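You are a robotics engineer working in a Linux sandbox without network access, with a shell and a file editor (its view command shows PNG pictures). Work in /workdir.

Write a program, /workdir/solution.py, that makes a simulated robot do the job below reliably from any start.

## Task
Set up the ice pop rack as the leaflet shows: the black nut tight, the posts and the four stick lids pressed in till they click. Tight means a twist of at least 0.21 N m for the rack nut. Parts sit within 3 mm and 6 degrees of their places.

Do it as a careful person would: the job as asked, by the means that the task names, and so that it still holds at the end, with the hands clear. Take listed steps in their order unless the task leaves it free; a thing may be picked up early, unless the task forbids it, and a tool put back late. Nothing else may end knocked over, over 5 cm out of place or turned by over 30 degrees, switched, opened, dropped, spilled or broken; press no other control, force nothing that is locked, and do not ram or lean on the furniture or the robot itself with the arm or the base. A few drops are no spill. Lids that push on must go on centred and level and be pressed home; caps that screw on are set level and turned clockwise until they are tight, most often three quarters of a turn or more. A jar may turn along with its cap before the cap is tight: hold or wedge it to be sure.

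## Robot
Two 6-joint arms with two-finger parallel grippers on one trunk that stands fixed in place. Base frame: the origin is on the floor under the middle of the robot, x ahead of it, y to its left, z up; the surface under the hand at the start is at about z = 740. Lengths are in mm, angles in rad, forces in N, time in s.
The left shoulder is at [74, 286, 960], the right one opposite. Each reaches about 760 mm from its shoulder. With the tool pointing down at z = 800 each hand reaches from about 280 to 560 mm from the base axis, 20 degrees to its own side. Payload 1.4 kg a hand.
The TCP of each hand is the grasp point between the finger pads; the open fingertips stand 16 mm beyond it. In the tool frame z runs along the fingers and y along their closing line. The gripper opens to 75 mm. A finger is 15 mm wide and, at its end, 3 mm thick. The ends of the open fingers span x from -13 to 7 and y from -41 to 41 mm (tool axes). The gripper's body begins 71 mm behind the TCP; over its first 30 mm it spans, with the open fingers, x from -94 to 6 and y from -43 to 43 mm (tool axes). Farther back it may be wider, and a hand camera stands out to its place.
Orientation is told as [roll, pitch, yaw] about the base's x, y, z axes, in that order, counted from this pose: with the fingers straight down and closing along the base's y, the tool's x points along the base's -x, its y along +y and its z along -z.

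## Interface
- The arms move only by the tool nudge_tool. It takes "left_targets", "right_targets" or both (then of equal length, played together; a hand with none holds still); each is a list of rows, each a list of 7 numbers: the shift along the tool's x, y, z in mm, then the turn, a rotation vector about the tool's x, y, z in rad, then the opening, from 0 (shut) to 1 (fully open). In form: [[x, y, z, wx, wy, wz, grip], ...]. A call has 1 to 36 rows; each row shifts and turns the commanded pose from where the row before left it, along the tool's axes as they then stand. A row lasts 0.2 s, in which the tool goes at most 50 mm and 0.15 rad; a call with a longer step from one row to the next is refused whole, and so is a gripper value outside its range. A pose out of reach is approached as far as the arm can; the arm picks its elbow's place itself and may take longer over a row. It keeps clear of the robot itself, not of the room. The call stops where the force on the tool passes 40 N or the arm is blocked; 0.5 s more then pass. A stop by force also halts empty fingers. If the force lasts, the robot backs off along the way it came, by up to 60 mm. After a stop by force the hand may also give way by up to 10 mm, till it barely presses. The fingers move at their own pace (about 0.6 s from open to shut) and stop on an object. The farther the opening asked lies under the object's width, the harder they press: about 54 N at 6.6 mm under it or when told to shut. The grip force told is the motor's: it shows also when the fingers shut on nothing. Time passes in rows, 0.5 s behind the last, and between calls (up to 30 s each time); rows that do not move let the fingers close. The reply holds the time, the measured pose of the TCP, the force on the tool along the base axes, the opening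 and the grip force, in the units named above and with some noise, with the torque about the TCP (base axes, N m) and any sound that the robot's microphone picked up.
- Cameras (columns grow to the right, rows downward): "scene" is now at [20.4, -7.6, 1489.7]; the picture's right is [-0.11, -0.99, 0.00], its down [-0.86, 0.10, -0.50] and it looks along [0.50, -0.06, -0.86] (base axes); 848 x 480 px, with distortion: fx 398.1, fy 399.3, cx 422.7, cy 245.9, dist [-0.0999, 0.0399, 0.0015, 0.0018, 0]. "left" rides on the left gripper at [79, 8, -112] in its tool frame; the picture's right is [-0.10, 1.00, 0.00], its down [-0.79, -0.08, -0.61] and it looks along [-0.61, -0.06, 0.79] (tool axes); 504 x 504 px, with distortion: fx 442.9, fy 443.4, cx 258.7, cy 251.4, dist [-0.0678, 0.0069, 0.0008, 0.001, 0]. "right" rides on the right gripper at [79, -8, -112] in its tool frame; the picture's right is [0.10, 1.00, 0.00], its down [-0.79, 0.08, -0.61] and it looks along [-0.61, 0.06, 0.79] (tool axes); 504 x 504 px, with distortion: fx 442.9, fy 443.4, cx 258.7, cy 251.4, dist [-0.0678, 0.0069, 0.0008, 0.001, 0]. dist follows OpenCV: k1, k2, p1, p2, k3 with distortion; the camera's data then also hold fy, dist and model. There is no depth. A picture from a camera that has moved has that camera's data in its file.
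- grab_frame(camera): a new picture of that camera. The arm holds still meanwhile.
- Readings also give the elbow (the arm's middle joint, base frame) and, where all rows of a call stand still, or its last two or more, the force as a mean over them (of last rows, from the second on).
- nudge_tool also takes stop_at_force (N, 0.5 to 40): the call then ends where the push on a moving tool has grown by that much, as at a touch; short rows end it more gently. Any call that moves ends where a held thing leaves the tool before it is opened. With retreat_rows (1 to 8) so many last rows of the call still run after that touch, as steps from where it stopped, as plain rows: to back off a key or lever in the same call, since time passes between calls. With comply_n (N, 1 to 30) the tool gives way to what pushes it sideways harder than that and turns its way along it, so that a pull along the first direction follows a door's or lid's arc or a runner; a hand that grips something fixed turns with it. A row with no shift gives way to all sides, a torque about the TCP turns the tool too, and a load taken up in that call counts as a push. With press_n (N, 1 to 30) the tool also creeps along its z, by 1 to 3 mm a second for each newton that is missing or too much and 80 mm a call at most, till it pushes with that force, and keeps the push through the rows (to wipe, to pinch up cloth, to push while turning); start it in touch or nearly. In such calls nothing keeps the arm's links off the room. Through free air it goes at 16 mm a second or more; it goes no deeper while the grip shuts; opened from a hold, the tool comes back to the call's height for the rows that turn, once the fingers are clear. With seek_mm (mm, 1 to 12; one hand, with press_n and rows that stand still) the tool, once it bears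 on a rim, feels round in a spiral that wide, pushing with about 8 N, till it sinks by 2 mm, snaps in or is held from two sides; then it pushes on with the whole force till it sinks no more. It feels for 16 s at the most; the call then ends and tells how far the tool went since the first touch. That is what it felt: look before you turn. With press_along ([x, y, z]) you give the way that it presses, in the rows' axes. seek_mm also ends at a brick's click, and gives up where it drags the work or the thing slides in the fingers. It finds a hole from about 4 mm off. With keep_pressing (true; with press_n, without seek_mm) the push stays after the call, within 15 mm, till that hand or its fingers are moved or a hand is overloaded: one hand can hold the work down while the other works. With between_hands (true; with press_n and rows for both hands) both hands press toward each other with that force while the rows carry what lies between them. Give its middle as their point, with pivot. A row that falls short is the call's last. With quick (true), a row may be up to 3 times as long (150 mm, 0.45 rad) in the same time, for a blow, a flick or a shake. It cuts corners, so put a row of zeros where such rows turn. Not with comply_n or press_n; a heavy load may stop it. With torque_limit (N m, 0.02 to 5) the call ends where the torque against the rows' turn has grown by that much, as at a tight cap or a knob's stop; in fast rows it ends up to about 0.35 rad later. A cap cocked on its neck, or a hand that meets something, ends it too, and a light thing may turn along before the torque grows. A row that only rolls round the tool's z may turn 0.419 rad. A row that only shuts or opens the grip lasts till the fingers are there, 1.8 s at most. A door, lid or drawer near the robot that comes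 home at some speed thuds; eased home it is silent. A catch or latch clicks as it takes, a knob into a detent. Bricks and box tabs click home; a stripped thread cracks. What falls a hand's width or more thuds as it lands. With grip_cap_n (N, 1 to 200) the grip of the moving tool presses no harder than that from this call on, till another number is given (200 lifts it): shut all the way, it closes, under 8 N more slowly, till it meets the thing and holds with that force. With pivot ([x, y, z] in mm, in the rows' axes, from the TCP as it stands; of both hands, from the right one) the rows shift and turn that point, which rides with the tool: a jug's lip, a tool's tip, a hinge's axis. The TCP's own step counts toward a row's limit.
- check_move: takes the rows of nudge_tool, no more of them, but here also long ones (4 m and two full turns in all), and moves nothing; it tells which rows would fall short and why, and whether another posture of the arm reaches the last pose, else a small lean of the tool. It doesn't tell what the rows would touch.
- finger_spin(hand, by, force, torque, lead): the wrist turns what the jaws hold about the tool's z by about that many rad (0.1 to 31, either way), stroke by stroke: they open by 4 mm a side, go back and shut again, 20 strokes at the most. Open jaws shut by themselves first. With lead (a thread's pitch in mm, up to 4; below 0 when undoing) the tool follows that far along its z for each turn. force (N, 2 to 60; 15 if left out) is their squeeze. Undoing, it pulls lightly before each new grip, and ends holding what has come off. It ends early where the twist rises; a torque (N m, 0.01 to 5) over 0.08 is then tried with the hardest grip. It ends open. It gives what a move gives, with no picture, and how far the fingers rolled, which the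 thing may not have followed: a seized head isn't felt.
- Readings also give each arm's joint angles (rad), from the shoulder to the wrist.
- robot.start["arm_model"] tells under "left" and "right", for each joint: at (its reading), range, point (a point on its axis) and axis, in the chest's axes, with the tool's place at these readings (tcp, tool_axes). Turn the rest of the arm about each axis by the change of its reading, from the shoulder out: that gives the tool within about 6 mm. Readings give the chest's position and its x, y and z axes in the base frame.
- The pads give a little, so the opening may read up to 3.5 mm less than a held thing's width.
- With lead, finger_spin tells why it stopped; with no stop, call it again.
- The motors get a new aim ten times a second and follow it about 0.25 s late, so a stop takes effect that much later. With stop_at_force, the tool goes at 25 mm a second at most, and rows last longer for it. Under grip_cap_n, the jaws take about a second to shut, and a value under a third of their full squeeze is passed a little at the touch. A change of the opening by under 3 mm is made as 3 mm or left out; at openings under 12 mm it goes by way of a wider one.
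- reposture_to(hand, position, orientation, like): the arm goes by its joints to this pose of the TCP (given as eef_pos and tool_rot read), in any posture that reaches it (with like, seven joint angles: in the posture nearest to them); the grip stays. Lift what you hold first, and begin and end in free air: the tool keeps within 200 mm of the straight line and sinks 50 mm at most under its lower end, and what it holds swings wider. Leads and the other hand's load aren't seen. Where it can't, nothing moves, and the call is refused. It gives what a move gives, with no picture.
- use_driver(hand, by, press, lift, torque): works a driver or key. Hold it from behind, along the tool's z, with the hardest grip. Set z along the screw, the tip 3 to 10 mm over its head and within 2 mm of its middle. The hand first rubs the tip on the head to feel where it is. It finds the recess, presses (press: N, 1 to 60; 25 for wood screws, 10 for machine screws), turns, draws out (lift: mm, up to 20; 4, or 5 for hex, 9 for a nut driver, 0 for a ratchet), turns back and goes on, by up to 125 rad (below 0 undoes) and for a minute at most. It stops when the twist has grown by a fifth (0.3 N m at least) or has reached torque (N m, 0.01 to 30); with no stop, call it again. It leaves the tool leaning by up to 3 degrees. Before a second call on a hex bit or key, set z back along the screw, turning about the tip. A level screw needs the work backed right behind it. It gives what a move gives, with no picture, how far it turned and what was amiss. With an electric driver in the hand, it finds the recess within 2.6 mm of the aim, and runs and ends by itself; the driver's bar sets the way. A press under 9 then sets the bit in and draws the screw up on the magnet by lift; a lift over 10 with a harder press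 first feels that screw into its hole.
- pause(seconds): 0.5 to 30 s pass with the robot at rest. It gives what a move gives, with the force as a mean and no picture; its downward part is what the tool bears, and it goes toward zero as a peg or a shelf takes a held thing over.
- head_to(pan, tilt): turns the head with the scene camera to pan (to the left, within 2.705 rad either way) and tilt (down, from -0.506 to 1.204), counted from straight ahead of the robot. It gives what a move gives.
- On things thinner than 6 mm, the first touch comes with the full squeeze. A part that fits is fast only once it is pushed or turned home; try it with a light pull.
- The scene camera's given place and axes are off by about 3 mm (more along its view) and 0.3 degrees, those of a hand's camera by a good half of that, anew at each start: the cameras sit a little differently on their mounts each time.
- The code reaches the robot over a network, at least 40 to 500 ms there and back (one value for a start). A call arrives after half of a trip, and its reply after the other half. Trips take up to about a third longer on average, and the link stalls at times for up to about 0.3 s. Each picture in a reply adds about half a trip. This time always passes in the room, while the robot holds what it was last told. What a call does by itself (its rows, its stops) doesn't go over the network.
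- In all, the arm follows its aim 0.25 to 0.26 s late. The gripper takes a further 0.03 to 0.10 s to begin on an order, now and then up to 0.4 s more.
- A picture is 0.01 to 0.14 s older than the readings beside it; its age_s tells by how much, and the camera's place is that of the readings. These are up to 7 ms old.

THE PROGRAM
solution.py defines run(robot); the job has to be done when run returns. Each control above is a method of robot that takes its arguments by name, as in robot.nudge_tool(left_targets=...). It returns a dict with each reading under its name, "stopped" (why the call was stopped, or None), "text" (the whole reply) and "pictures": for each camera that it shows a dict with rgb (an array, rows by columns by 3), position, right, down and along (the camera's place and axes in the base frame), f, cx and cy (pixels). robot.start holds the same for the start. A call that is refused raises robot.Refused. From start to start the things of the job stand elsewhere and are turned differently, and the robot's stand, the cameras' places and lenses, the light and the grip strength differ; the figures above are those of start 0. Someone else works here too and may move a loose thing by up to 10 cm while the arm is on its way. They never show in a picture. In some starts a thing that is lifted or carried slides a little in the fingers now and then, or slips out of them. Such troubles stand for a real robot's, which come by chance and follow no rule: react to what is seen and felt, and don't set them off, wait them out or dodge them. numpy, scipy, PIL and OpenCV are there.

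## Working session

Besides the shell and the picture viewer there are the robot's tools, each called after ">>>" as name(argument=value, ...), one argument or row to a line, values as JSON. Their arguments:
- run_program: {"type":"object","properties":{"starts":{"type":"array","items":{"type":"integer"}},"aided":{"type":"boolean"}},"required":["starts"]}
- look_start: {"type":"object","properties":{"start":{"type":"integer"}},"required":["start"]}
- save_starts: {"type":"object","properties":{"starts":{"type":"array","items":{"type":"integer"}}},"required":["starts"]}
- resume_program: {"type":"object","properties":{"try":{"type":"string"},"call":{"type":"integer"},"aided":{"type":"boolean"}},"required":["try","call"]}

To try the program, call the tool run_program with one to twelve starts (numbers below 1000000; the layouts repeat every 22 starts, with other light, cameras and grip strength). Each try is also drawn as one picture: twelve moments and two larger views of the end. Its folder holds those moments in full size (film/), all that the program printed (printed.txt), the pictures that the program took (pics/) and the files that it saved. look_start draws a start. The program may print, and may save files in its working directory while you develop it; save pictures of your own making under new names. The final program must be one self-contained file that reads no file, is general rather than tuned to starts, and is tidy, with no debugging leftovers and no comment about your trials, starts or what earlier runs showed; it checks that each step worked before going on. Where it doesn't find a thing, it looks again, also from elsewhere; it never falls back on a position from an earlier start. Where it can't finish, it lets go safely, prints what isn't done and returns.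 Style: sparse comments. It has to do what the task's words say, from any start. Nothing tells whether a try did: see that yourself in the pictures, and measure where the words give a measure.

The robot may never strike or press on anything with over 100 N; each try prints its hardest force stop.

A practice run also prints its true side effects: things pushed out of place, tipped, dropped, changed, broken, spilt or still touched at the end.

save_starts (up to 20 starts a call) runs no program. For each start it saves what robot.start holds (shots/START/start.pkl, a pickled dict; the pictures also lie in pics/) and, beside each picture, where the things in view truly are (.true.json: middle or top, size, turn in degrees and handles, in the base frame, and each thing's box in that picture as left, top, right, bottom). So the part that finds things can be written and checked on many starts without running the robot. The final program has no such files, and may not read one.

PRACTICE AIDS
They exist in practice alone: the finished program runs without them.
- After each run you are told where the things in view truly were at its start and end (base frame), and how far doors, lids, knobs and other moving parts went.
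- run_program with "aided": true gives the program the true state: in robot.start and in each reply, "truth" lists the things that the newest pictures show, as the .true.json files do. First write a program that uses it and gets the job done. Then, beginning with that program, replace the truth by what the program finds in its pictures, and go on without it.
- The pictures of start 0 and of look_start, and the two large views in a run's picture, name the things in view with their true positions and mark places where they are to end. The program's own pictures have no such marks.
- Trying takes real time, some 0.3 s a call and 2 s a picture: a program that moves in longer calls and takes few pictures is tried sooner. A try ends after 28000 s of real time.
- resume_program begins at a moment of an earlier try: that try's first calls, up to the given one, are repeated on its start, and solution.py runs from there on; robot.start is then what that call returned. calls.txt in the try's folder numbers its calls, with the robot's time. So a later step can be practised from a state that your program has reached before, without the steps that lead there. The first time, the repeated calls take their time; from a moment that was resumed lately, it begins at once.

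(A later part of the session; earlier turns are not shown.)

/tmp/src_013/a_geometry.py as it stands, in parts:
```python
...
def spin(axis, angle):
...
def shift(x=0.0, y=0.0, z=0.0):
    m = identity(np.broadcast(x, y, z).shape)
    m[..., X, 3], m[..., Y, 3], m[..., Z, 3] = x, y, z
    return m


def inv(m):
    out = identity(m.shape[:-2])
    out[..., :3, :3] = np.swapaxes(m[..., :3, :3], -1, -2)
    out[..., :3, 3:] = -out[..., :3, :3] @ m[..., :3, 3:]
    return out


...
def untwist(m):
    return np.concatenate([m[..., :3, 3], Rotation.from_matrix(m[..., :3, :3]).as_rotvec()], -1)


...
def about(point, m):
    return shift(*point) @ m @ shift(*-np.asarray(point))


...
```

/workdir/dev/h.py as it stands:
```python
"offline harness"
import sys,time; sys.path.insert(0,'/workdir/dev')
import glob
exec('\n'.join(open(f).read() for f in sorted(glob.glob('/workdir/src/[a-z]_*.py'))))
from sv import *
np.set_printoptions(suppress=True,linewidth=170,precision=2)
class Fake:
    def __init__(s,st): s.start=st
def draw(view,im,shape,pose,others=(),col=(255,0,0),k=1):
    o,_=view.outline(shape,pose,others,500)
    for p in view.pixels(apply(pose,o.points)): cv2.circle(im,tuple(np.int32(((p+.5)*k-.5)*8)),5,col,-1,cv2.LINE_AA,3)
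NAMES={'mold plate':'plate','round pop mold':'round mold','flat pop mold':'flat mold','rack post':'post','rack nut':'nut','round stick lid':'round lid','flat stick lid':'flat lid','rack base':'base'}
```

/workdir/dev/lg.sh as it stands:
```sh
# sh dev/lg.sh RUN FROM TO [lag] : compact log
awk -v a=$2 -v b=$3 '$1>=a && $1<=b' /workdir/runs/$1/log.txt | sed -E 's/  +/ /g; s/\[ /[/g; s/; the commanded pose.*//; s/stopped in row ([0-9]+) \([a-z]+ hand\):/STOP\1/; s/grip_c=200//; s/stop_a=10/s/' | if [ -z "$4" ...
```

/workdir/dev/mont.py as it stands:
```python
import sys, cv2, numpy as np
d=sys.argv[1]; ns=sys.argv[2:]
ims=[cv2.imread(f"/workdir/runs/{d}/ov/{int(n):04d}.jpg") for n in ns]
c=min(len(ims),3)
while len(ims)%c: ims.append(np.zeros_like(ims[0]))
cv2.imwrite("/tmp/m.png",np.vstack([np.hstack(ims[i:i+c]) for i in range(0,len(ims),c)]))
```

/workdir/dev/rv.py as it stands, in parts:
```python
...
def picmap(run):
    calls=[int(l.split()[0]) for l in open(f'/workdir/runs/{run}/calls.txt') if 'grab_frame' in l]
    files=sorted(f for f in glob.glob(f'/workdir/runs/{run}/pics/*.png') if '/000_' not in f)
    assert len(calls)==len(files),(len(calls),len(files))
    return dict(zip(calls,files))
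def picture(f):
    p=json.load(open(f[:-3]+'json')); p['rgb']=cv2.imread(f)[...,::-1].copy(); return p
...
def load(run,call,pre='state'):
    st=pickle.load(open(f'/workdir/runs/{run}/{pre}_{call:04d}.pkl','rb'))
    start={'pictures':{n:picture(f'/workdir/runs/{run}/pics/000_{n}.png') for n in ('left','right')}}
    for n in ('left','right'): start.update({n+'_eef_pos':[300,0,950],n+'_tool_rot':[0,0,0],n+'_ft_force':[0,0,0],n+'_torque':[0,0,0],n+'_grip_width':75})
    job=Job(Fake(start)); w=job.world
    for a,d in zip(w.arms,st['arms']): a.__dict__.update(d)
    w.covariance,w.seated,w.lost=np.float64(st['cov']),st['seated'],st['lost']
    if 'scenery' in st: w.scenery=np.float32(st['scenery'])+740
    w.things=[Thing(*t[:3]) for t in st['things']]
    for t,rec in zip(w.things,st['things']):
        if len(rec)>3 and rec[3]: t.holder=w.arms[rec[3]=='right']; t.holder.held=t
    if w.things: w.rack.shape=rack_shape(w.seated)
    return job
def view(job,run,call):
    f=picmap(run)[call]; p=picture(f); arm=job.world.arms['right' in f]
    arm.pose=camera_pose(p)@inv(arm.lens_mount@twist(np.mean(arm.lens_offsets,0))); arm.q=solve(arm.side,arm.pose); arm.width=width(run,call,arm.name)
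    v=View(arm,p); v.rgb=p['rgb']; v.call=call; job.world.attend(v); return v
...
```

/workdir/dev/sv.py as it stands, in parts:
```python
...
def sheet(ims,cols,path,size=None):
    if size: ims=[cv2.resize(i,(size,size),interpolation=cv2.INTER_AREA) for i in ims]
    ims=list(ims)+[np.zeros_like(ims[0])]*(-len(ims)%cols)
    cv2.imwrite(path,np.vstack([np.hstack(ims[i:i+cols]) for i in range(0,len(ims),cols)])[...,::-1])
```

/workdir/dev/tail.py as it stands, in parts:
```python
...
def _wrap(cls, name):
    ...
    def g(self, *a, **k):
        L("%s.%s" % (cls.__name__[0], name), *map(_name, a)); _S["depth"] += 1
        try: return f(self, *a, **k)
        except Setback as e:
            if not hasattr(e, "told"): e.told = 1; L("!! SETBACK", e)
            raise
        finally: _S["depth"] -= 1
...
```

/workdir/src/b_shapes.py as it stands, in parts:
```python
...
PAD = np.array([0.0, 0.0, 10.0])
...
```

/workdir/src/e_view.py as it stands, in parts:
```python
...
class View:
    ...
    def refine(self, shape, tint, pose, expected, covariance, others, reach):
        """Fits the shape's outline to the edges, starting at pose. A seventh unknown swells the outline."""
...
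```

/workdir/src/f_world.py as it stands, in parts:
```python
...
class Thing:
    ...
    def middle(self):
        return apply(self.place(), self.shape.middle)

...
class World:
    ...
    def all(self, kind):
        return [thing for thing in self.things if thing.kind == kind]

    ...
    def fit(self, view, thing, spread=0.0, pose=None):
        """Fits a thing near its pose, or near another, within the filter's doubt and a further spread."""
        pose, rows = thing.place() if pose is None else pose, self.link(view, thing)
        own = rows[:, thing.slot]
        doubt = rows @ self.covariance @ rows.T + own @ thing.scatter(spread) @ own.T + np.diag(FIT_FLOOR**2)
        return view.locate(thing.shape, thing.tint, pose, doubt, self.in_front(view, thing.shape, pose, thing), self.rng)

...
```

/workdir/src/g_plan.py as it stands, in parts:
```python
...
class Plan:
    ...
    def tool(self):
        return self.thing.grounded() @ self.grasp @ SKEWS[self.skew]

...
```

>>> run_program(
  starts=[12,13,14,15,16,17,18,19],
)

```text
start 12: the program ran to its end; ended at 1490 s after 738 calls; force stops 0; side effects: ip flat0 on the floor; picture: runs/017_start12/film.png
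truly, at the start (base frame, mm): mold plate middle [543.0, -202.0, 756.0], turned -91.0 degrees; round pop mold middle [661.0, 157.0, 784.0], turned -174.0 degrees; round pop mold middle [264.0, 86.0, 784.0], turned -172.0 degrees; flat pop mold middle [463.0, 304.0, 784.0], turned 72.0 degrees; flat pop mold middle [595.0, 49.0, 784.0], turned -155.0 degrees; rack post middle [345.0, 215.0, 793.0], turned -90.0 degrees; rack post middle [345.0, 165.0, 793.0], turned -90.0 degrees; rack nut middle [274.0, -158.0, 751.0], turned 152.0 degrees; round stick lid middle [525.0, -436.0, 762.0], turned -110.0 degrees; flat stick lid middle [256.0, -355.0, 758.0], turned -141.0 degrees; flat stick lid middle [472.0, -630.0, 758.0], turned -23.0 degrees; rack base middle [420.0, -150.0, 793.0], turned -90.0 degrees; mold board middle [425.0, 165.0, 755.0], turned -90.0 degrees; plate rest middle [543.0, -202.0, 747.0], turned -91.0 degrees; lid board middle [406.0, -514.0, 773.0], turned -91.0 degrees; ice pop rack leaflet middle [756.0, -207.0, 873.0], turned -91.0 degrees
truly, at the end (base frame, mm): mold plate middle [420.0, -149.0, 830.0], turned -90.0 degrees; round pop mold middle [420.0, -203.0, 801.0], turned 91.0 degrees; round pop mold middle [420.0, -96.0, 801.0], turned 152.0 degrees; flat pop mold middle [420.0, -252.0, 801.0], turned 90.0 degrees; rack post middle [420.0, -8.0, 794.0], turned -105.0 degrees; rack post middle [420.0, -292.0, 794.0], turned 178.0 degrees; rack nut middle [420.0, -150.0, 844.0], turned 44.0 degrees; round stick lid middle [284.0, -747.0, 762.0], turned 49.0 degrees; round stick lid middle [525.0, -436.0, 762.0], turned -110.0 degrees; flat stick lid middle [256.0, -355.0, 758.0], turned -141.0 degrees; flat stick lid middle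 [472.0, -630.0, 758.0], turned -23.0 degrees; lid board middle [406.0, -514.0, 773.0], turned -91.0 degrees; mold board middle [425.0, 165.0, 755.0], turned -90.0 degrees
Not done: flat mold, round lid, round lid, flat lid, flat lid (a flat mold was not found).

start 13: the program ran to its end; ended at 1222 s after 682 calls; force stops 0; side effects: none; picture: runs/017_start13/film.png
truly, at the start (base frame, mm): mold plate middle [494.0, -132.0, 756.0], turned -84.0 degrees; round pop mold middle [467.0, 290.0, 784.0], turned 97.0 degrees; round pop mold middle [218.0, 12.0, 784.0], turned 53.0 degrees; flat pop mold middle [256.0, -68.0, 784.0], turned -43.0 degrees; flat pop mold middle [194.0, 182.0, 752.0], turned -39.0 degrees; rack post middle [334.0, 208.0, 793.0], turned -100.0 degrees; rack post middle [325.0, 158.0, 793.0], turned -100.0 degrees; rack nut middle [249.0, 335.0, 751.0], turned -111.0 degrees; round stick lid middle [262.0, -166.0, 763.0], turned -135.0 degrees; round stick lid middle [500.0, -187.0, 772.0], turned 18.0 degrees; flat stick lid middle [416.0, -367.0, 757.0], turned -50.0 degrees; flat stick lid middle [241.0, -325.0, 758.0], turned -109.0 degrees; mold board middle [404.0, 145.0, 755.0], turned -100.0 degrees; rack base middle [370.0, -150.0, 793.0], turned -90.0 degrees; plate rest middle [494.0, -132.0, 747.0], turned -84.0 degrees; lid board middle [375.0, -465.0, 773.0], turned -90.0 degrees
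truly, at the end (base frame, mm): mold plate middle [371.0, -150.0, 830.0], turned -90.0 degrees; round pop mold middle [371.0, -205.0, 801.0], turned 37.0 degrees; round pop mold middle [369.0, -96.0, 801.0], turned 23.0 degrees; flat pop mold middle [370.0, -47.0, 801.0], turned -90.0 degrees; flat pop mold middle [371.0, -253.0, 801.0], turned 90.0 degrees; rack post middle [370.0, -8.0, 794.0], turned -120.0 degrees; rack post middle [370.0, -292.0, 794.0], turned 164.0 degrees; rack nut middle [370.0, -150.0, 844.0], turned 66.0 degrees; round stick lid middle [371.0, -205.0, 839.0], turned 168.0 degrees; round stick lid middle [369.0, -96.0, 839.0], turned -68.0 degrees; flat stick lid middle [370.0, -47.0, 839.0], turned -90.0 degrees; flat stick lid middle [371.0, -253.0, 839.0], turned -90.0 degrees; lid board middle [375.0, -465.0, 773.0], turned -90.0 degrees; rack base middle [370.0, -150.0, 793.0], turned -90.0 degrees

start 14: the program ran to its end; ended at 1006 s after 533 calls; force stops 0; side effects: none; picture: runs/017_start14/film.png
truly, at the start (base frame, mm): mold plate middle [505.0, -100.0, 756.0], turned -90.0 degrees; round pop mold middle [249.0, -35.0, 784.0], turned 164.0 degrees; round pop mold middle [266.0, 69.0, 784.0], turned 137.0 degrees; flat pop mold middle [428.0, 352.0, 784.0], turned 168.0 degrees; flat pop mold middle [218.0, 344.0, 784.0], turned -63.0 degrees; rack post middle [390.0, 254.0, 793.0], turned -94.0 degrees; rack post middle [386.0, 204.0, 793.0], turned -94.0 degrees; rack nut middle [470.0, 91.0, 754.0], turned -1.0 degrees; round stick lid middle [511.0, -375.0, 763.0], turned 101.0 degrees; round stick lid middle [243.0, -350.0, 763.0], turned 118.0 degrees; flat stick lid middle [247.0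, -469.0, 758.0], turned -86.0 degrees; flat stick lid middle [437.0, -298.0, 758.0], turned 67.0 degrees; rack base middle [370.0, -100.0, 793.0], turned -90.0 degrees; plate rest middle [505.0, -100.0, 747.0], turned -90.0 degrees; lid board middle [375.0, -415.0, 773.0], turned -90.0 degrees; mold board middle [466.0, 198.0, 755.0], turned -94.0 degrees
truly, at the end (base frame, mm): mold plate middle [370.0, -101.0, 830.0], turned -90.0 degrees; round pop mold middle [370.0, -155.0, 801.0], turned 135.0 degrees; round pop mold middle [370.0, -46.0, 801.0], turned 117.0 degrees; flat pop mold middle [369.0, -204.0, 801.0], turned 90.0 degrees; flat pop mold middle [370.0, 3.0, 801.0], turned -90.0 degrees; rack post middle [370.0, 42.0, 794.0], turned -120.0 degrees; rack post middle [370.0, -242.0, 794.0], turned -166.0 degrees; rack nut middle [370.0, -100.0, 844.0], turned -12.0 degrees; round stick lid middle [370.0, -155.0, 839.0], turned 107.0 degrees; round stick lid middle [370.0, -46.0, 839.0], turned 105.0 degrees; flat stick lid middle [370.0, 3.0, 839.0], turned -90.0 degrees; flat stick lid middle [369.0, -204.0, 839.0], turned -90.0 degrees; lid board middle [375.0, -415.0, 773.0], turned -90.0 degrees; mold board middle [466.0, 198.0, 755.0], turned -94.0 degrees

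start 15: the program ran to its end; ended at 1199 s after 640 calls; force stops 0; side effects: none; picture: runs/017_start15/film.png
truly, at the start (base frame, mm): mold plate middle [637.0, -61.0, 756.0], turned -102.0 degrees; round pop mold middle [301.0, 313.0, 784.0], turned 168.0 degrees; round pop mold middle [512.0, 387.0, 792.0], turned 88.0 degrees; flat pop mold middle [361.0, 247.0, 792.0], turned 7.0 degrees; flat pop mold middle [624.0, 168.0, 784.0], turned 98.0 degrees; rack post middle [395.0, 365.0, 793.0], turned -90.0 degrees; rack post middle [395.0, 315.0, 793.0], turned -90.0 degrees; rack nut middle [729.0, 386.0, 751.0], turned 74.0 degrees; round stick lid middle [552.0, -376.0, 762.0], turned -36.0 degrees; flat stick lid middle [338.0, -39.0, 758.0], turned 99.0 degrees; flat stick lid middle [600.0, -249.0, 758.0], turned -106.0 degrees; rack base middle [470.0, 0.0, 793.0], turned -90.0 degrees; lid board middle [435.0, -314.0, 773.0], turned -84.0 degrees; mold board middle [475.0, 315.0, 755.0], turned -90.0 degrees; plate rest middle [637.0, -61.0, 747.0], turned -102.0 degrees
truly, at the end (base frame, mm): mold plate middle [471.0, -1.0, 830.0], turned -90.0 degrees; round pop mold middle [471.0, 53.0, 801.0], turned 138.0 degrees; round pop mold middle [471.0, -56.0, 801.0], turned 57.0 degrees; flat pop mold middle [471.0, -103.0, 801.0], turned -90.0 degrees; flat pop mold middle [471.0, 102.0, 801.0], turned 90.0 degrees; rack post middle [470.0, 142.0, 794.0], turned -120.0 degrees; rack post middle [470.0, -142.0, 794.0], turned -165.0 degrees; rack nut middle [470.0, 0.0, 844.0], turned -53.0 degrees; round stick lid middle [471.0, 53.0, 839.0], turned -132.0 degrees; round stick lid middle [471.0, -56.0, 839.0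], turned 134.0 degrees; flat stick lid middle [471.0, -103.0, 839.0], turned -90.0 degrees; flat stick lid middle [471.0, 102.0, 839.0], turned 89.0 degrees; lid board middle [435.0, -314.0, 773.0], turned -84.0 degrees; mold board middle [475.0, 315.0, 755.0], turned -90.0 degrees

start 16: the program ran to its end; ended at 1106 s after 591 calls; force stops 0; side effects: none; picture: runs/017_start16/film.png
truly, at the start (base frame, mm): mold plate middle [527.0, 29.0, 756.0], turned -88.0 degrees; round pop mold middle [399.0, 476.0, 784.0], turned 86.0 degrees; round pop mold middle [567.0, 242.0, 784.0], turned -161.0 degrees; flat pop mold middle [252.0, 460.0, 784.0], turned -62.0 degrees; flat pop mold middle [297.0, 183.0, 784.0], turned -124.0 degrees; rack post middle [345.0, 415.0, 793.0], turned -90.0 degrees; rack post middle [345.0, 365.0, 793.0], turned -90.0 degrees; rack nut middle [495.0, 481.0, 751.0], turned -47.0 degrees; round stick lid middle [265.0, -46.0, 763.0], turned 169.0 degrees; round stick lid middle [584.0, -438.0, 762.0], turned -44.0 degrees; flat stick lid middle [593.0, -50.0, 758.0], turned -76.0 degrees; flat stick lid middle [258.0, -225.0, 758.0], turned -170.0 degrees; rack base middle [420.0, 50.0, 793.0], turned -90.0 degrees; plate rest middle [527.0, 29.0, 747.0], turned -88.0 degrees; mold board middle [425.0, 365.0, 755.0], turned -90.0 degrees; lid board middle [561.0, -284.0, 773.0], turned -104.0 degrees
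truly, at the end (base frame, mm): mold plate middle [420.0, 49.0, 830.0], turned -90.0 degrees; round pop mold middle [421.0, -4.0, 801.0], turned 14.0 degrees; round pop mold middle [420.0, 103.0, 801.0], turned -162.0 degrees; flat pop mold middle [420.0, 152.0, 801.0], turned -90.0 degrees; flat pop mold middle [420.0, -54.0, 801.0], turned -91.0 degrees; rack post middle [420.0, 192.0, 794.0], turned -136.0 degrees; rack post middle [420.0, -92.0, 794.0], turned 165.0 degrees; rack nut middle [420.0, 50.0, 844.0], turned 153.0 degrees; round stick lid middle [420.0, 103.0, 839.0], turned -135.0 degrees; round stick lid middle [421.0, -4.0, 839.0], turned 108.0 degrees; flat stick lid middle [420.0, -54.0, 839.0], turned -90.0 degrees; flat stick lid middle [420.0, 152.0, 839.0], turned -90.0 degrees; mold board middle [425.0, 365.0, 755.0], turned -90.0 degrees

start 17: the program ran to its end; ended at 858 s after 389 calls; force stops 0; side effects: none; picture: runs/017_start17/film.png
truly, at the start (base frame, mm): mold plate middle [485.0, 59.0, 756.0], turned -91.0 degrees; round pop mold middle [552.0, 267.0, 784.0], turned 125.0 degrees; round pop mold middle [394.0, 265.0, 784.0], turned 92.0 degrees; flat pop mold middle [248.0, 534.0, 784.0], turned 120.0 degrees; flat pop mold middle [623.0, 243.0, 784.0], turned 60.0 degrees; rack post middle [293.0, 426.0, 793.0], turned -91.0 degrees; rack post middle [292.0, 376.0, 793.0], turned -91.0 degrees; rack nut middle [225.0, 182.0, 751.0], turned -31.0 degrees; round stick lid middle [418.0, -355.0, 757.0], turned -81.0 degrees; round stick lid middle [553.0, -48.0, 762.0], turned -172.0 degrees; flat stick lid middle [216.0, -266.0, 758.0], turned 137.0 degrees; flat stick lid middle [197.0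, 26.0, 758.0], turned 115.0 degrees; mold board middle [372.0, 374.0, 755.0], turned -91.0 degrees; lid board middle [361.0, -265.0, 773.0], turned -75.0 degrees; rack base middle [370.0, 50.0, 793.0], turned -90.0 degrees; plate rest middle [485.0, 59.0, 747.0], turned -91.0 degrees
truly, at the end (base frame, mm): mold plate middle [370.0, 49.0, 830.0], turned -90.0 degrees; round pop mold middle [371.0, 103.0, 801.0], turned 97.0 degrees; round pop mold middle [370.0, -5.0, 801.0], turned 47.0 degrees; flat pop mold middle [248.0, 534.0, 784.0], turned 120.0 degrees; flat pop mold middle [623.0, 243.0, 784.0], turned 60.0 degrees; rack post middle [370.0, 192.0, 794.0], turned -135.0 degrees; rack post middle [370.0, -92.0, 794.0], turned -120.0 degrees; rack nut middle [370.0, 50.0, 844.0], turned -27.0 degrees; round stick lid middle [418.0, -355.0, 757.0], turned -81.0 degrees; round stick lid middle [321.0, -312.0, 806.0], turned -92.0 degrees; flat stick lid middle [216.0, -266.0, 758.0], turned 137.0 degrees; flat stick lid middle [197.0, 26.0, 758.0], turned 115.0 degrees; mold board middle [372.0, 374.0, 755.0], turned -91.0 degrees; lid board middle [361.0, -265.0, 773.0], turned -75.0 degrees
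Not done: flat mold, flat mold, round lid, round lid, flat lid, flat lid (the flat mold lies otherwise than expected).

start 18: the program ran to its end; ended at 1128 s after 565 calls; force stops 0; side effects: none; picture: runs/017_start18/film.png
truly, at the start (base frame, mm): mold plate middle [538.0, -84.0, 756.0], turned -83.0 degrees; round pop mold middle [381.0, 348.0, 784.0], turned -121.0 degrees; flat pop mold middle [276.0, -68.0, 784.0], turned -136.0 degrees; flat pop mold middle [291.0, 98.0, 784.0], turned -143.0 degrees; rack post middle [345.0, 265.0, 793.0], turned -90.0 degrees; rack post middle [345.0, 215.0, 793.0], turned -90.0 degrees; rack nut middle [260.0, 196.0, 751.0], turned -24.0 degrees; round stick lid middle [632.0, -188.0, 762.0], turned -67.0 degrees; round stick lid middle [253.0, -440.0, 763.0], turned -127.0 degrees; flat stick lid middle [570.0, -315.0, 758.0], turned 2.0 degrees; flat stick lid middle [258.0, -263.0, 758.0], turned 35.0 degrees; rack base middle [420.0, -100.0, 793.0], turned -90.0 degrees; lid board middle [435.0, -373.0, 773.0], turned -91.0 degrees; mold board middle [425.0, 215.0, 755.0], turned -90.0 degrees; plate rest middle [538.0, -84.0, 747.0], turned -83.0 degrees
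truly, at the end (base frame, mm): mold plate middle [420.0, -101.0, 830.0], turned -90.0 degrees; round pop mold middle [419.0, -47.0, 801.0], turned 152.0 degrees; round pop mold middle [419.0, -154.0, 801.0], turned 96.0 degrees; flat pop mold middle [419.0, -203.0, 801.0], turned -90.0 degrees; flat pop mold middle [419.0, 2.0, 801.0], turned -90.0 degrees; rack post middle [420.0, 42.0, 794.0], turned -120.0 degrees; rack post middle [420.0, -242.0, 794.0], turned -166.0 degrees; rack nut middle [420.0, -100.0, 844.0], turned -102.0 degrees; round stick lid middle [419.0, -47.0, 839.0], turned 120.0 degrees; round stick lid middle [419.0, -154.0, 839.0], turned -58.0 degrees; flat stick lid middle [419.0, 2.0, 839.0], turned 90.0 degrees; flat stick lid middle [419.0, -203.0, 839.0], turned -90.0 degrees; lid board middle [435.0, -373.0, 773.0], turned -91.0 degrees; mold board middle [425.0, 215.0, 755.0], turned -90.0 degrees

start 19: the program ran to its end; ended at 1178 s after 659 calls; force stops 0; side effects: none; picture: runs/017_start19/film.png
truly, at the start (base frame, mm): mold plate middle [568.0, -76.0, 756.0], turned -90.0 degrees; round pop mold middle [257.0, 256.0, 784.0], turned 2.0 degrees; round pop mold middle [435.0, 381.0, 784.0], turned -70.0 degrees; flat pop mold middle [618.0, 202.0, 784.0], turned -60.0 degrees; flat pop mold middle [499.0, 125.0, 756.0], turned 23.0 degrees; rack post middle [345.0, 315.0, 793.0], turned -90.0 degrees; rack post middle [345.0, 265.0, 793.0], turned -90.0 degrees; round stick lid middle [560.0, -466.0, 762.0], turned 117.0 degrees; round stick lid middle [569.0, -407.0, 762.0], turned -34.0 degrees; flat stick lid middle [289.0, -442.0, 757.0], turned -7.0 degrees; flat stick lid middle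 [393.0, -496.0, 758.0], turned -32.0 degrees; lid board middle [435.0, -394.0, 773.0], turned -103.0 degrees; mold board middle [425.0, 265.0, 755.0], turned -90.0 degrees; rack base middle [420.0, -50.0, 793.0], turned -90.0 degrees; plate rest middle [568.0, -76.0, 747.0], turned -90.0 degrees
truly, at the end (base frame, mm): mold plate middle [420.0, -50.0, 830.0], turned -90.0 degrees; round pop mold middle [420.0, -105.0, 801.0], turned -14.0 degrees; round pop mold middle [420.0, 4.0, 801.0], turned -124.0 degrees; flat pop mold middle [420.0, -153.0, 801.0], turned -90.0 degrees; flat pop mold middle [419.0, 54.0, 801.0], turned -90.0 degrees; rack post middle [420.0, -192.0, 794.0], turned -164.0 degrees; rack nut middle [420.0, -50.0, 844.0], turned 137.0 degrees; round stick lid middle [420.0, -105.0, 839.0], turned 150.0 degrees; round stick lid middle [420.0, 4.0, 839.0], turned 46.0 degrees; flat stick lid middle [420.0, -153.0, 839.0], turned -90.0 degrees; flat stick lid middle [419.0, 54.0, 839.0], turned -90.0 degrees; lid board middle [435.0, -394.0, 773.0], turned -102.0 degrees
```

```bash
cd /workdir; for s in 12 13 14 15 16 17 18 19; do echo "== $s"; grep -E "SETBACK|END|Trace" runs/017_start$s/log.txt | sed 's/  */ /g; s/!! SETBACK//' | cut -c1-120 | head -16; done
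```

```text
== 12
411 784.2  the flat mold does not go in
463 860.9  the flat mold does not go in
465 869.3  the right arm was stopped: stopped in row 27 (right hand): the held thing left the tool; the commanded pose i
593 1155.4  a flat mold was not found
593 1155.4  a flat mold was not found
593 1155.4  a flat mold was not found
641 1265.4  a flat mold was not found
641 1265.4  a flat mold was not found
641 1265.4  a flat mold was not found
641 1265.4  a flat mold was not found
711 1424.5  a flat mold was not found
711 1424.5  a flat mold was not found
711 1424.5  a flat mold was not found
711 1424.5  a flat mold was not found
737 1481.9  a flat mold was not found
738 1489.5 END cpu 121 looks 165 rss 267
== 13
153 263.7  the nut lies otherwise than expected
160 285.1  the nut lies otherwise than expected
166 303.1  the nut lies otherwise than expected
198 380.7  the nut lies otherwise than expected
398 789.2  the flat mold lies otherwise than expected
459 873.0  the flat mold does not go in
682 1222.3 END cpu 137 looks 116 rss 266
== 14
533 1005.5 END cpu 96 looks 82 rss 241
== 15
640 1198.8 END cpu 99 looks 89 rss 241
== 16
591 1105.7 END cpu 101 looks 87 rss 241
== 17
255 498.6  the flat mold lies otherwise than expected
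261 514.1  the flat mold lies otherwise than expected
267 534.6  the flat mold lies otherwise than expected
295 602.8  the flat mold lies otherwise than expected
301 612.8  the flat mold lies otherwise than expected
307 631.6  the flat mold lies otherwise than expected
313 647.4  the flat mold lies otherwise than expected
341 719.6  the flat mold lies otherwise than expected
347 738.4  the flat mold lies otherwise than expected
353 763.2  the flat mold lies otherwise than expected
359 781.4  the flat mold lies otherwise than expected
388 851.2  the flat mold lies otherwise than expected
389 857.9 END cpu 148 looks 102 rss 264
== 18
326 697.2  the fingers do not get round the round lid
565 1128.1 END cpu 101 looks 85 rss 241
== 19
241 386.5  the nut does not go in
659 1177.7 END cpu 106 looks 91 rss 242
```

```bash
cd /workdir && W=165 sh dev/lg.sh 017_start12 343 385; echo ...; W=165 sh dev/lg.sh 017_start12 460 470
```

```text
343 680.9 - l 16 at [210.6 474.4 978.1] F [0.5 -0.1 -0.6] Tz 0.02 w 74.9 
344 684.8 - r 16 at [312. -1.7 883.4] F [-0.5 -2. 0.4] Tz -0.02 w 74.9 
345 684.8 look 0.4s flat mold 0.77 d1.4;
346 686.7 - r 1 at [312.5 -0.2 883.6] F [-0.3 -1. -0.2] Tz -0.03 w 61.6  
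347 688.0 - r 3 at [308.5 -2.4 887. ] F [2. 0. -0.7] Tz 0.00 w 61.6 
348 690.0 - r 6 at [301.9 9.2 849.9] F [0.2 0.4 0.4] Tz 0.00 w 61.6 
349 690.9 - r 1 at [298.6 10.3 848.4] F [0.7 -0.6 0.2] Tz 0.04 w 61.6 
350 691.9 - r 1 at [301.1 9.7 850. ] F [0.7 -0.3 -0.4] Tz 0.05 w 61.6 
351 693.8 - r 6 at [295.8 14.8 832.1] F [0.1 0.6 0.1] Tz 0.00 w 61.6 s 
352 695.4 - r 1 at [295.8 14.9 832.1] F [0.2 0.1 1.5] Tz -0.01 w 45.2  
353 696.9 - r 4 at [295.5 14.9 856.3] F [-0.7 0.1 0. ] Tz 0.00 w 45.2 held [295.4 19.1 764.7] 
354 696.9 look 0.9s mold board 0.63 d2.1; flat mold 0.72 d2.0;
354 696.9 J.put flat mold[293.5 16.9 808.3] l0 right w47 pitch20 skew0 cost0.3
355 702.2 - r 16 at [426.8 -253.3 938.5] F [-0.6 0.9 0.5] Tz 0.01 w 45.2 held [426.6 -250.1 846.5] 
355 702.2 J.lower right base[424.5 -248.9 764.8] l0
356 702.2 tracked [-3.5 1.2 3.7] [-1.8 -15.5 -1.4]
356 702.2 look 1.1s base 0.75 d1.3; flat mold 0.80 d13.1; flat lid 0.86 d0.8;
357 706.4 - r 10 at [425. -255.1 939.2] F [-0.4 0.9 -0.1] Tz 0.01 w 45.2 held [425.7 -250.5 843.4] 
358 707.4 - r 1 at [424.1 -254.1 939.7] F [-1.1 0.3 -0.5] Tz -0.01 w 45.2 held [424. -247.8 844. ] 
359 707.4 look 0.7s base 0.73 d1.3; flat mold 0.81 d0.6; flat lid 0.74 d1.5;
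360 709.7 - r 3 at [423.5 -253.9 931.5] F [1.3 -0.9 1.4] Tz 0.03 w 45.2 held [424.3 -247.9 835.6] 
361 710.8 - r 1 at [423.6 -254.7 931. ] F [-1.2 0.4 -0.9] Tz -0.02 w 45.2 held [423.8 -248.7 835.1] 
362 712.5 - r 4 at [423.6 -254.6 930.6] F [0.1 0.4 -1.5] Tz 0.01 w 45.2 held [424. -247.5 834.7] s STOP4 the force on the tool changed by as much as was asked
363 713.8 - r 3 at [421.4 -254.4 932.3] F [0.8 -0.5 -0.1] Tz 0.01 w 45.2 held [421.9 -248. 836.5] 
364 713.8 look 0.6s base 0.75 d0.4; flat mold 0.82 d0.4;
365 716.0 - r 3 at [423.1 -253.7 932.9] F [-0.5 -0.5 -0.9] Tz -0.01 w 45.2 held [423.3 -248. 837.1] 
366 717.0 - r 1 at [424.6 -254. 933.2] F [1.1 0.3 -1.1] Tz 0.02 w 45.2 held [425.7 -248.6 837.3] 
367 717.9 - r 1 at [425.5 -253.7 934.4] F [-1.1 0.4 -0.8] Tz 0.04 w 45.2 held [426.6 -248.1 838.6] 
368 718.9 - r 1 at [424.5 -253.7 933.5] F [-1.5 1.2 0.7] Tz -0.02 w 45.2 held [424.8 -247.8 837.7] 
369 720.9 - r 5 at [424.7 -251.8 931.1] F [-1.2 1. -0.5] Tz -0.04 w 45.2 held [425.4 -244.3 835.4] s STOP5 the force on the tool changed by as much as was asked
370 722.2 - r 3 at [425.1 -251.6 932.2] F [-0.6 0.2 -0.5] Tz -0.02 w 45.2 held [425.7 -244.4 836.5] 
371 723.8 - r 4 at [421.9 -254.1 933.6] F [-1.1 0.6 -0.7] Tz 0.03 w 45.2 held [422.4 -248.1 837.8] 
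372 724.7 - r 1 at [422.2 -255. 933.9] F [-0.8 0.7 -0.6] Tz -0.01 w 45.2 held [422.6 -249. 838.1] 
373 726.6 - r 5 at [422.3 -253.5 931.6] F [-1.8 0.1 0.1] Tz 0.04 w 45.2 held [422.5 -246.1 835.9] s STOP5 the force on the tool changed by as much as was asked
374 728.0 - r 3 at [422.1 -252.7 931.2] F [0.4 0. -0.1] Tz 0.00 w 45.2 held [422.2 -245.8 835.5] 
375 729.7 - r 5 at [425.6 -256.3 934.2] F [1.3 -0.1 0.7] Tz 0.03 w 45.2 held [425.9 -250.9 838.3] 
376 730.6 - r 1 at [424.2 -255.3 934.7] F [0.6 -1. -0.2] Tz -0.01 w 45.2 held [424.5 -249.9 838.8] 
377 731.6 - r 1 at [425.1 -256.6 934.3] F [-0.5 -0.5 -0.5] Tz 0.01 w 45.2 held [426.1 -250.8 838.4] 
378 732.5 - r 1 at [425.9 -255.6 935.2] F [-1.2 0.4 -0.5] Tz 0.03 w 45.2 held [427. -249.9 839.3] 
379 734.6 - r 5 at [425.4 -254.7 930.3] F [-0.7 0.5 0.1] Tz -0.01 w 45.2 held [426.6 -247.4 834.6] s STOP5 the force on the tool changed by as much as was asked
380 735.9 - r 3 at [427.3 -255.3 931.2] F [-0.4 0.4 -0.1] Tz -0.02 w 45.2 held [428.4 -247.8 835.5] 
381 738.0 - r 7 at [423. -250.8 934.4] F [-1. 0.5 -0.2] Tz 0.00 w 45.2 held [423. -244.9 838.6] 
382 739.0 - r 1 at [423.2 -252.3 933.4] F [-0.3 0.5 -0.8] Tz 0.02 w 45.2 held [423.2 -246.3 837.5] 
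383 740.8 - r 5 at [423.4 -251.2 931.5] F [0.5 -0.2 0.5] Tz -0.03 w 45.2 held [423.5 -243.6 835.8] s STOP5 the force on the tool changed by as much as was asked
384 742.1 - r 3 at [423.6 -252. 931.7] F [1.1 0. 0.9] Tz 0.01 w 45.2 held [424.3 -244.3 836. ] 
385 742.1 look 0.8s base 0.73 d0.6; flat mold 0.82 d0.3;
...
460 856.9 - r 1 at [424.7 -251.6 933.7] F [-2.4 0.6 -0.3] Tz -0.01 w 45.2 held [425.9 -245.9 838.2] 
461 857.8 - r 1 at [424.4 -251. 932.7] F [-0.8 0.5 -1. ] Tz 0.00 w 45.2 held [425.6 -245.3 837.2] 
462 859.5 - r 5 at [423.8 -250.3 932.2] F [-0.7 0.1 0.1] Tz -0.04 w 45.2 held [424.7 -242.3 836.9] s STOP5 the force on the tool changed by as much as was asked
463 860.9 - r 3 at [425.5 -250.1 931.9] F [1.6 -1.8 2.2] Tz -0.01 w 45.2 held [426.8 -241.6 836.7] 
463 860.9 !! SETBACK the flat mold does not go in
464 863.2 - r 8 at [426.7 -248.9 1018.3] F [0.1 0.5 -1. ] Tz -0.02 w 45.2 held [427.9 -240. 923.1] 
464 863.2 J.set_down right
465 869.3 - r 32 at [297.9 -128.7 881.2] F [1.1 0.3 0.7] Tz -0.04 w 0.0 held [300.8 -33.8 869.7] STOP27 the held thing left the tool
465 869.3 !! SETBACK the right arm was stopped: STOP27 the held thing left the tool
465 869.3 J.let_go right
465 869.3 W.lose flat mold[299.1 -77.7 872.4] l87
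466 870.5 - r 1 at [298. -129. 881.1] F [-0.4 0.7 -0.7] Tz 0.00 w 14.0  heard: thud, thud, thud 
466 870.5 J.install flat mold
466 870.5 J.scan (35, 3) 2
467 875.5 - r 21 at [206.6 -496. 982.9] F [-0.8 0.2 -0.7] Tz 0.01 w 74.9 
468 879.7 - l 17 at [263.2 -39.4 929. ] F [0. -0.1 0.6] Tz -0.01 w 74.9 
469 879.7 look 0.3s base 0.60 d1.5; mold board 0.86 d1.0;
470 884.5 - l 17 at [210.8 475.4 978.9] F [0.8 0.7 -0.4] Tz 0.01 w 74.9 
```

```bash
cd /workdir && grep -n "found" runs/017_start17/log.txt | head -16 | cut -c1-90; W=175 sh dev/lg.sh 017_start17 252 270; python dev/mont.py 017_start17 255 261 267 295
```

```text
29: 26  50.3  found base[361.7  48.8 793. ] l0
30: 26  50.3  found mold board[363.4 373.3 754.8] l0
31: 26  50.3  found lid board[ 353.8 -266.9  773.1] l0
32: 26  50.3  found plate[477.1  57.8 756.5] l0
33: 26  50.3  found plate rest[477.1  57.8 747. ] l0
34: 26  50.3  found nut[215.8 179.8 751.4] l0
35: 26  50.3  found round mold[543.9 267.6 782.6] l0
36: 26  50.3  found round mold[386.  265.9 781.9] l0
37: 26  50.3  found flat mold[238.6 532.5 784. ] l0
38: 26  50.3  found flat mold[615.2 244.9 782. ] l0
39: 26  50.3  found round lid[546.  -48.6 761.3] l109
40: 26  50.3  found round lid[ 413.3 -357.7  757. ] l72
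41: 26  50.3  found flat lid[189.   24.  757.9] l107
42: 26  50.3  found flat lid[ 209.5 -268.1  761.3] l107
43: 26  50.3  found post[283.4 374.6 793.4] l0
44: 26  50.3  found post[284.2 424.6 793.4] l0
252 493.4 - l 6 at [354.2 101.2 918.6] F [0. -0.8 -0.5] Tz -0.02 w 48.3 
252 493.4 J.check left round mold[361.9 103. 801.1] l0 -54.0
253 493.4 look 0.3s base 0.68 d0.5; round mold 0.90 d1.3;
253 493.4 STATE [('round mold', -54.0)] cpu 49
253 493.4 J.install flat mold
253 493.4 J.pick flat mold[239.1 532.4 784.2] l0 left w47 pitch20 skew0 cost0.1
254 498.6 - l 17 at [247. 509.8 889. ] F [1.4 1.4 0.3] Tz 0.03 w 75.1 
255 498.6 look 0.3s BAD flat mold 0.44/1.00
255 498.6 W.lose flat mold[239.1 532.4 784.2] l0
255 498.6 !! SETBACK the flat mold lies otherwise than expected
255 498.6 J.install flat mold
255 498.6 J.scan (27, 3) 2
256 504.8 - l 7 at [298.1 440.7 930.7] F [0.6 -0.5 -0.7] Tz 0.03 w 75.1 
257 504.8 look 0.2s mold board 0.91 d0.4;
258 508.8 - l 16 at [196.5 406. 1010.1] F [0.4 0.4 0.1] Tz -0.01 w 75.1 
259 508.8 look 0.2s mold board 0.76 d0.5;
259 508.8 identified flat mold[238.7 532. 784.9] l0 [0.1 -0.1 100. ]
259 508.8 J.pick flat mold[238.7 532. 784.9] l0 left w47 pitch20 skew0 cost0.1
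260 514.1 - l 15 at [246.4 508.9 888.1] F [1.2 0.7 0.1] Tz -0.02 w 75.1 
261 514.1 look 0.3s BAD flat mold 0.41/1.00
261 514.1 W.lose flat mold[238.7 532. 784.9] l0
261 514.1 !! SETBACK the flat mold lies otherwise than expected
261 514.1 J.install flat mold
261 514.1 J.scan (27, 3) 2
262 526.5 - l 21 at [242.4 401.1 993.1] F [-1.8 0.2 -0.3] Tz -0.01 w 75.1 
263 526.5 look 0.2s mold board 0.87 d1.6;
264 529.0 - l 8 at [215.7 591.4 908. ] F [0.2 -0.4 -0.5] Tz -0.02 w 75.1 
265 529.0 look 0.1s
265 529.0 identified flat mold[238.2 532.4 785. ] l0 [0.2 -0. 100. ]
265 529.0 J.pick flat mold[238.2 532.4 785. ] l0 left w47 pitch20 skew0 cost0.1
266 534.6 - l 18 at [245.5 509.6 888.3] F [0.9 0.6 0.3] Tz -0.01 w 75.1 
267 534.6 look 0.3s BAD flat mold 0.42/1.00
267 534.6 W.lose flat mold[238.2 532.4 785. ] l0
267 534.6 !! SETBACK the flat mold lies otherwise than expected
267 534.6 J.survey
267 534.6 J.scan (462, 3) 12
268 545.7 - l 29 at [241.7 438.8 1198.7] F [0.5 -0.6 -1.3] Tz 0.05 w 75.1 
269 545.7 look 0.2s mold board 0.83 d1.4; flat mold 0.83 d1.1;
270 547.0 - l 1 at [241.6 438.2 1198.8] F [0.2 -0.7 0.1] Tz 0.00 w 75.1 
```

```bash
cd /workdir && python dev/mont.py 017_start17 255 261 267 && cp /tmp/m.png /tmp/m1.png && python dev/mont.py 017_start12 354 356 359 364 385 413 && python -c "
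import cv2,numpy as np
a,b=cv2.imread('/tmp/m1.png'),cv2.imread('/tmp/m.png'); w=max(a.shape[1],b.shape[1]); p=lambda x:np.pad(x,((0,0),(0,w-x.shape[1]),(0,0)))
cv2.imwrite('/tmp/m.png',np.vstack([p(a),p(b)]))"; ls runs/017_start12/ov | tr '\n' ' ' | cut -c400-700
```

```text
4.jpg 0336.jpg 0345.jpg 0354.jpg 0356.jpg 0359.jpg 0364.jpg 0385.jpg 0413.jpg 0415.jpg 0419.jpg 0438.jpg 0469.jpg 0472.jpg 0475.jpg 0477.jpg 0480.jpg 0483.jpg 0486.jpg 0488.jpg 0490.jpg 0492.jpg 0494.jpg 0497.jpg 0499.jpg 0501.jpg 0503.jpg 0505.jpg 0508.jpg 0510.jpg 0512.jpg 0514.jpg 0516.jpg 0519.jp
```

View /tmp/m.png

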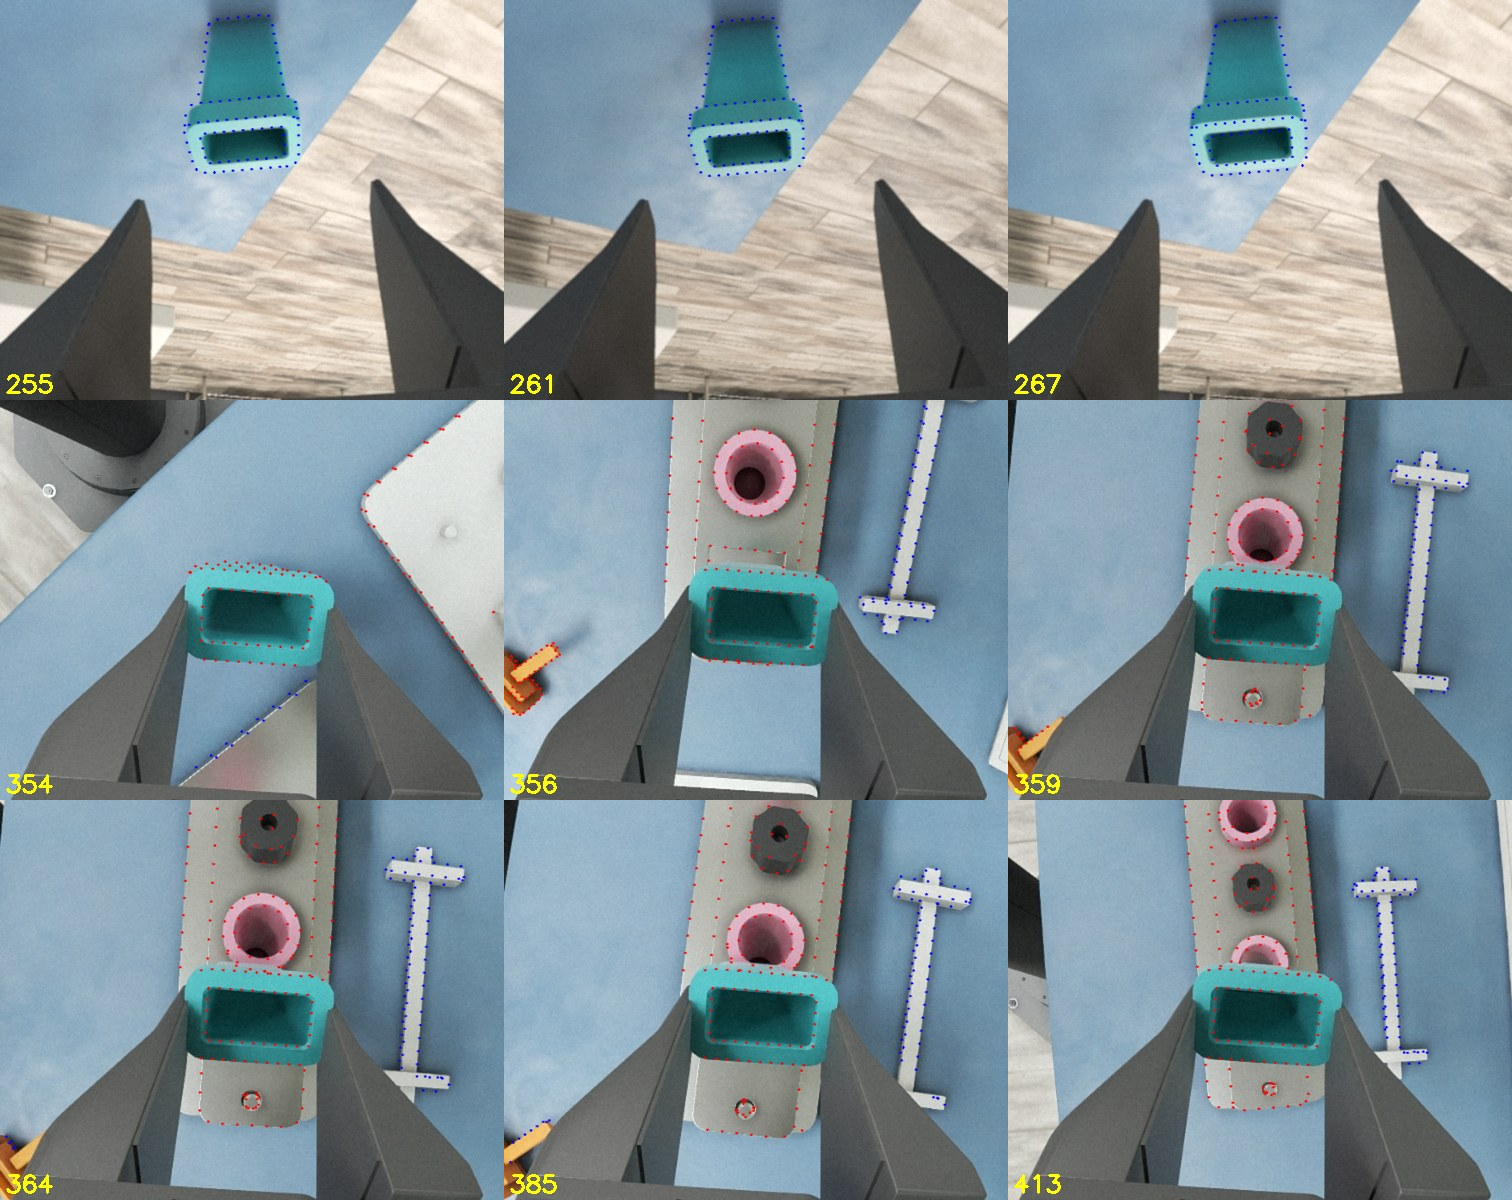

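```bash
cd /workdir/dev && sed -i "s#f'/workdir/runs/{run}/{pre}_{call:04d}.pkl'#f'/workdir/runs/{run}/{pre}_{call:04d}.pkl'#" rv.py && cat >> rv.py <<'EOF'
def at(run,call):
    "the world just before the look at this call, and its view"
    job=load(run,call,'lk/look'); return job.world,view(job,run,call)
def crop(v,poses,box,k=3):
    x0,y0,x1,y1=box; im=cv2.resize(v.rgb,None,fx=k,fy=k,interpolation=cv2.INTER_CUBIC)
    for n,(shape,pose) in enumerate(poses): draw(v,im,shape,pose,col=[(255,0,0),(0,0,255),(255,255,0)][n%3],k=k)
    return im[y0*k:y1*k,x0*k:x1*k]
EOF
cat > s6.py <<'EOF'
from rv import *
ims=[]
w,v=at('017_start17',255); t=min(w.all('flat mold'),key=lambda t:-t.middle()[1]); f=w.fit(v,t); print(f[2:])
ims.append(crop(v,[(t.shape,f.pose)],(160,0,330,190)))
m=v.rgb.copy(); m[v.tints['teal']]=255,0,0; v.rgb=m; ims.append(crop(v,[],(160,0,330,190)))
hsv=cv2.cvtColor(np.float32(picture(picmap('017_start17')[255])['rgb'])/255,cv2.COLOR_RGB2HSV)
for p in ((60,240),(110,240),(124,240),(168,240),(140,195),(60,150),(200,240)): print(p,hsv[p])
for c in (354,356):
    w,v=at('017_start12',c); t=[t for t in w.things if t.holder][0]; arm=t.holder; res=[]
    for a in np.arange(-.45,.2,.05):
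        p=arm.tool()@about(PAD,spin(Y,a))@arm.taken
        f=v.refine(t.shape,'teal',p,p,np.diag(np.r_[4,4,4,.002,.002,.05]**2),[],6); res.append(f)
        print(c,'%.0f'%np.degrees(a),'%.2f %.2f %.2f'%f[2:],untwist(shift(*-PAD)@inv(arm.tool())@f.pose@inv(arm.taken)@shift(*PAD))*[1,1,1,57,57,57])
    ims.append(crop(v,[(t.shape,res[9].pose)],(175,120,345,310))); ims.append(crop(v,[(t.shape,res[3].pose)],(175,120,345,310)))
sheet(ims,3,'/tmp/m.png')
EOF
python s6.py
```

```text
(np.float64(0.44665354085007714), np.float64(0.4692318095082526), np.float64(0.9999999932523618))
(60, 240) [186.28   0.66   0.51]
(110, 240) [183.66   0.57   0.56]
(124, 240) [176.33   0.22   0.87]
(168, 240) [178.24   0.15   0.91]
(140, 195) [175.93   0.27   0.85]
(60, 150) [202.98   0.26   0.72]
(200, 240) [207.86   0.13   0.87]
354 -26 0.54 0.48 0.79 [ -3.51  -0.01   5.39   0.07 -25.6   -0.49]
354 -23 0.66 0.62 0.77 [ -3.47   0.23   5.56   0.09 -22.76  -0.6 ]
354 -20 0.74 0.74 0.77 [ -2.53   0.22   4.19   0.09 -19.93  -0.49]
354 -17 0.63 0.63 0.76 [ -1.62  -0.32   2.98   0.11 -17.08  -0.55]
354 -14 0.65 0.65 0.77 [ -1.65  -0.16   3.37   0.11 -14.23  -0.46]
354 -11 0.65 0.65 0.77 [ -1.23  -0.29   3.08   0.18 -11.37  -0.68]
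354 -9 0.65 0.65 0.78 [-0.88 -0.27  2.97  0.18 -8.53 -0.63]
354 -6 0.59 0.59 0.77 [-0.04 -0.56  2.08  0.29 -5.67 -0.92]
354 -3 0.67 0.64 0.78 [ 0.78 -0.59  1.3   0.26 -2.82 -0.76]
354 -0 0.68 0.64 0.79 [ 1.13 -0.7   0.96  0.15 -0.01 -0.38]
354 3 0.50 0.49 0.80 [ 2.21 -0.79  0.02 -0.04  2.83  0.1 ]
354 6 0.42 0.44 0.82 [ 3.07 -0.98 -1.    0.36  5.7  -0.83]
354 9 0.41 0.35 0.80 [ 0.03 -0.57  1.83  0.18  8.57 -0.4 ]
356 -26 0.57 0.51 0.78 [ -3.56   0.63   5.22   0.   -25.6   -0.03]
356 -23 0.75 0.71 0.77 [ -3.14   0.62   4.82   0.08 -22.74  -0.56]
356 -20 0.80 0.80 0.76 [ -2.78   0.53   4.44   0.11 -19.93  -0.63]
356 -17 0.74 0.74 0.76 [ -1.8   -0.25   3.15   0.1  -17.09  -0.55]
356 -14 0.74 0.74 0.77 [ -1.76  -0.17   3.49   0.13 -14.23  -0.6 ]
356 -11 0.70 0.70 0.76 [ -0.88  -0.52   2.39   0.21 -11.37  -0.84]
356 -9 0.71 0.71 0.77 [-0.33 -0.6   1.87  0.22 -8.52 -0.79]
356 -6 0.72 0.72 0.77 [ 0.09 -0.61  1.47  0.25 -5.69 -0.83]
356 -3 0.69 0.69 0.78 [ 0.77 -0.66  0.92  0.3  -2.83 -0.92]
356 -0 0.63 0.60 0.80 [ 1.48 -0.79  0.14  0.17 -0.   -0.46]
356 3 0.52 0.49 0.80 [ 1.73 -0.79 -0.07  0.06  2.82 -0.14]
356 6 0.48 0.40 0.80 [-0.31 -0.53  2.12  0.37  5.72 -0.91]
356 9 0.46 0.38 0.81 [-0.96 -0.24  2.93  0.36  8.57 -0.82]
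```

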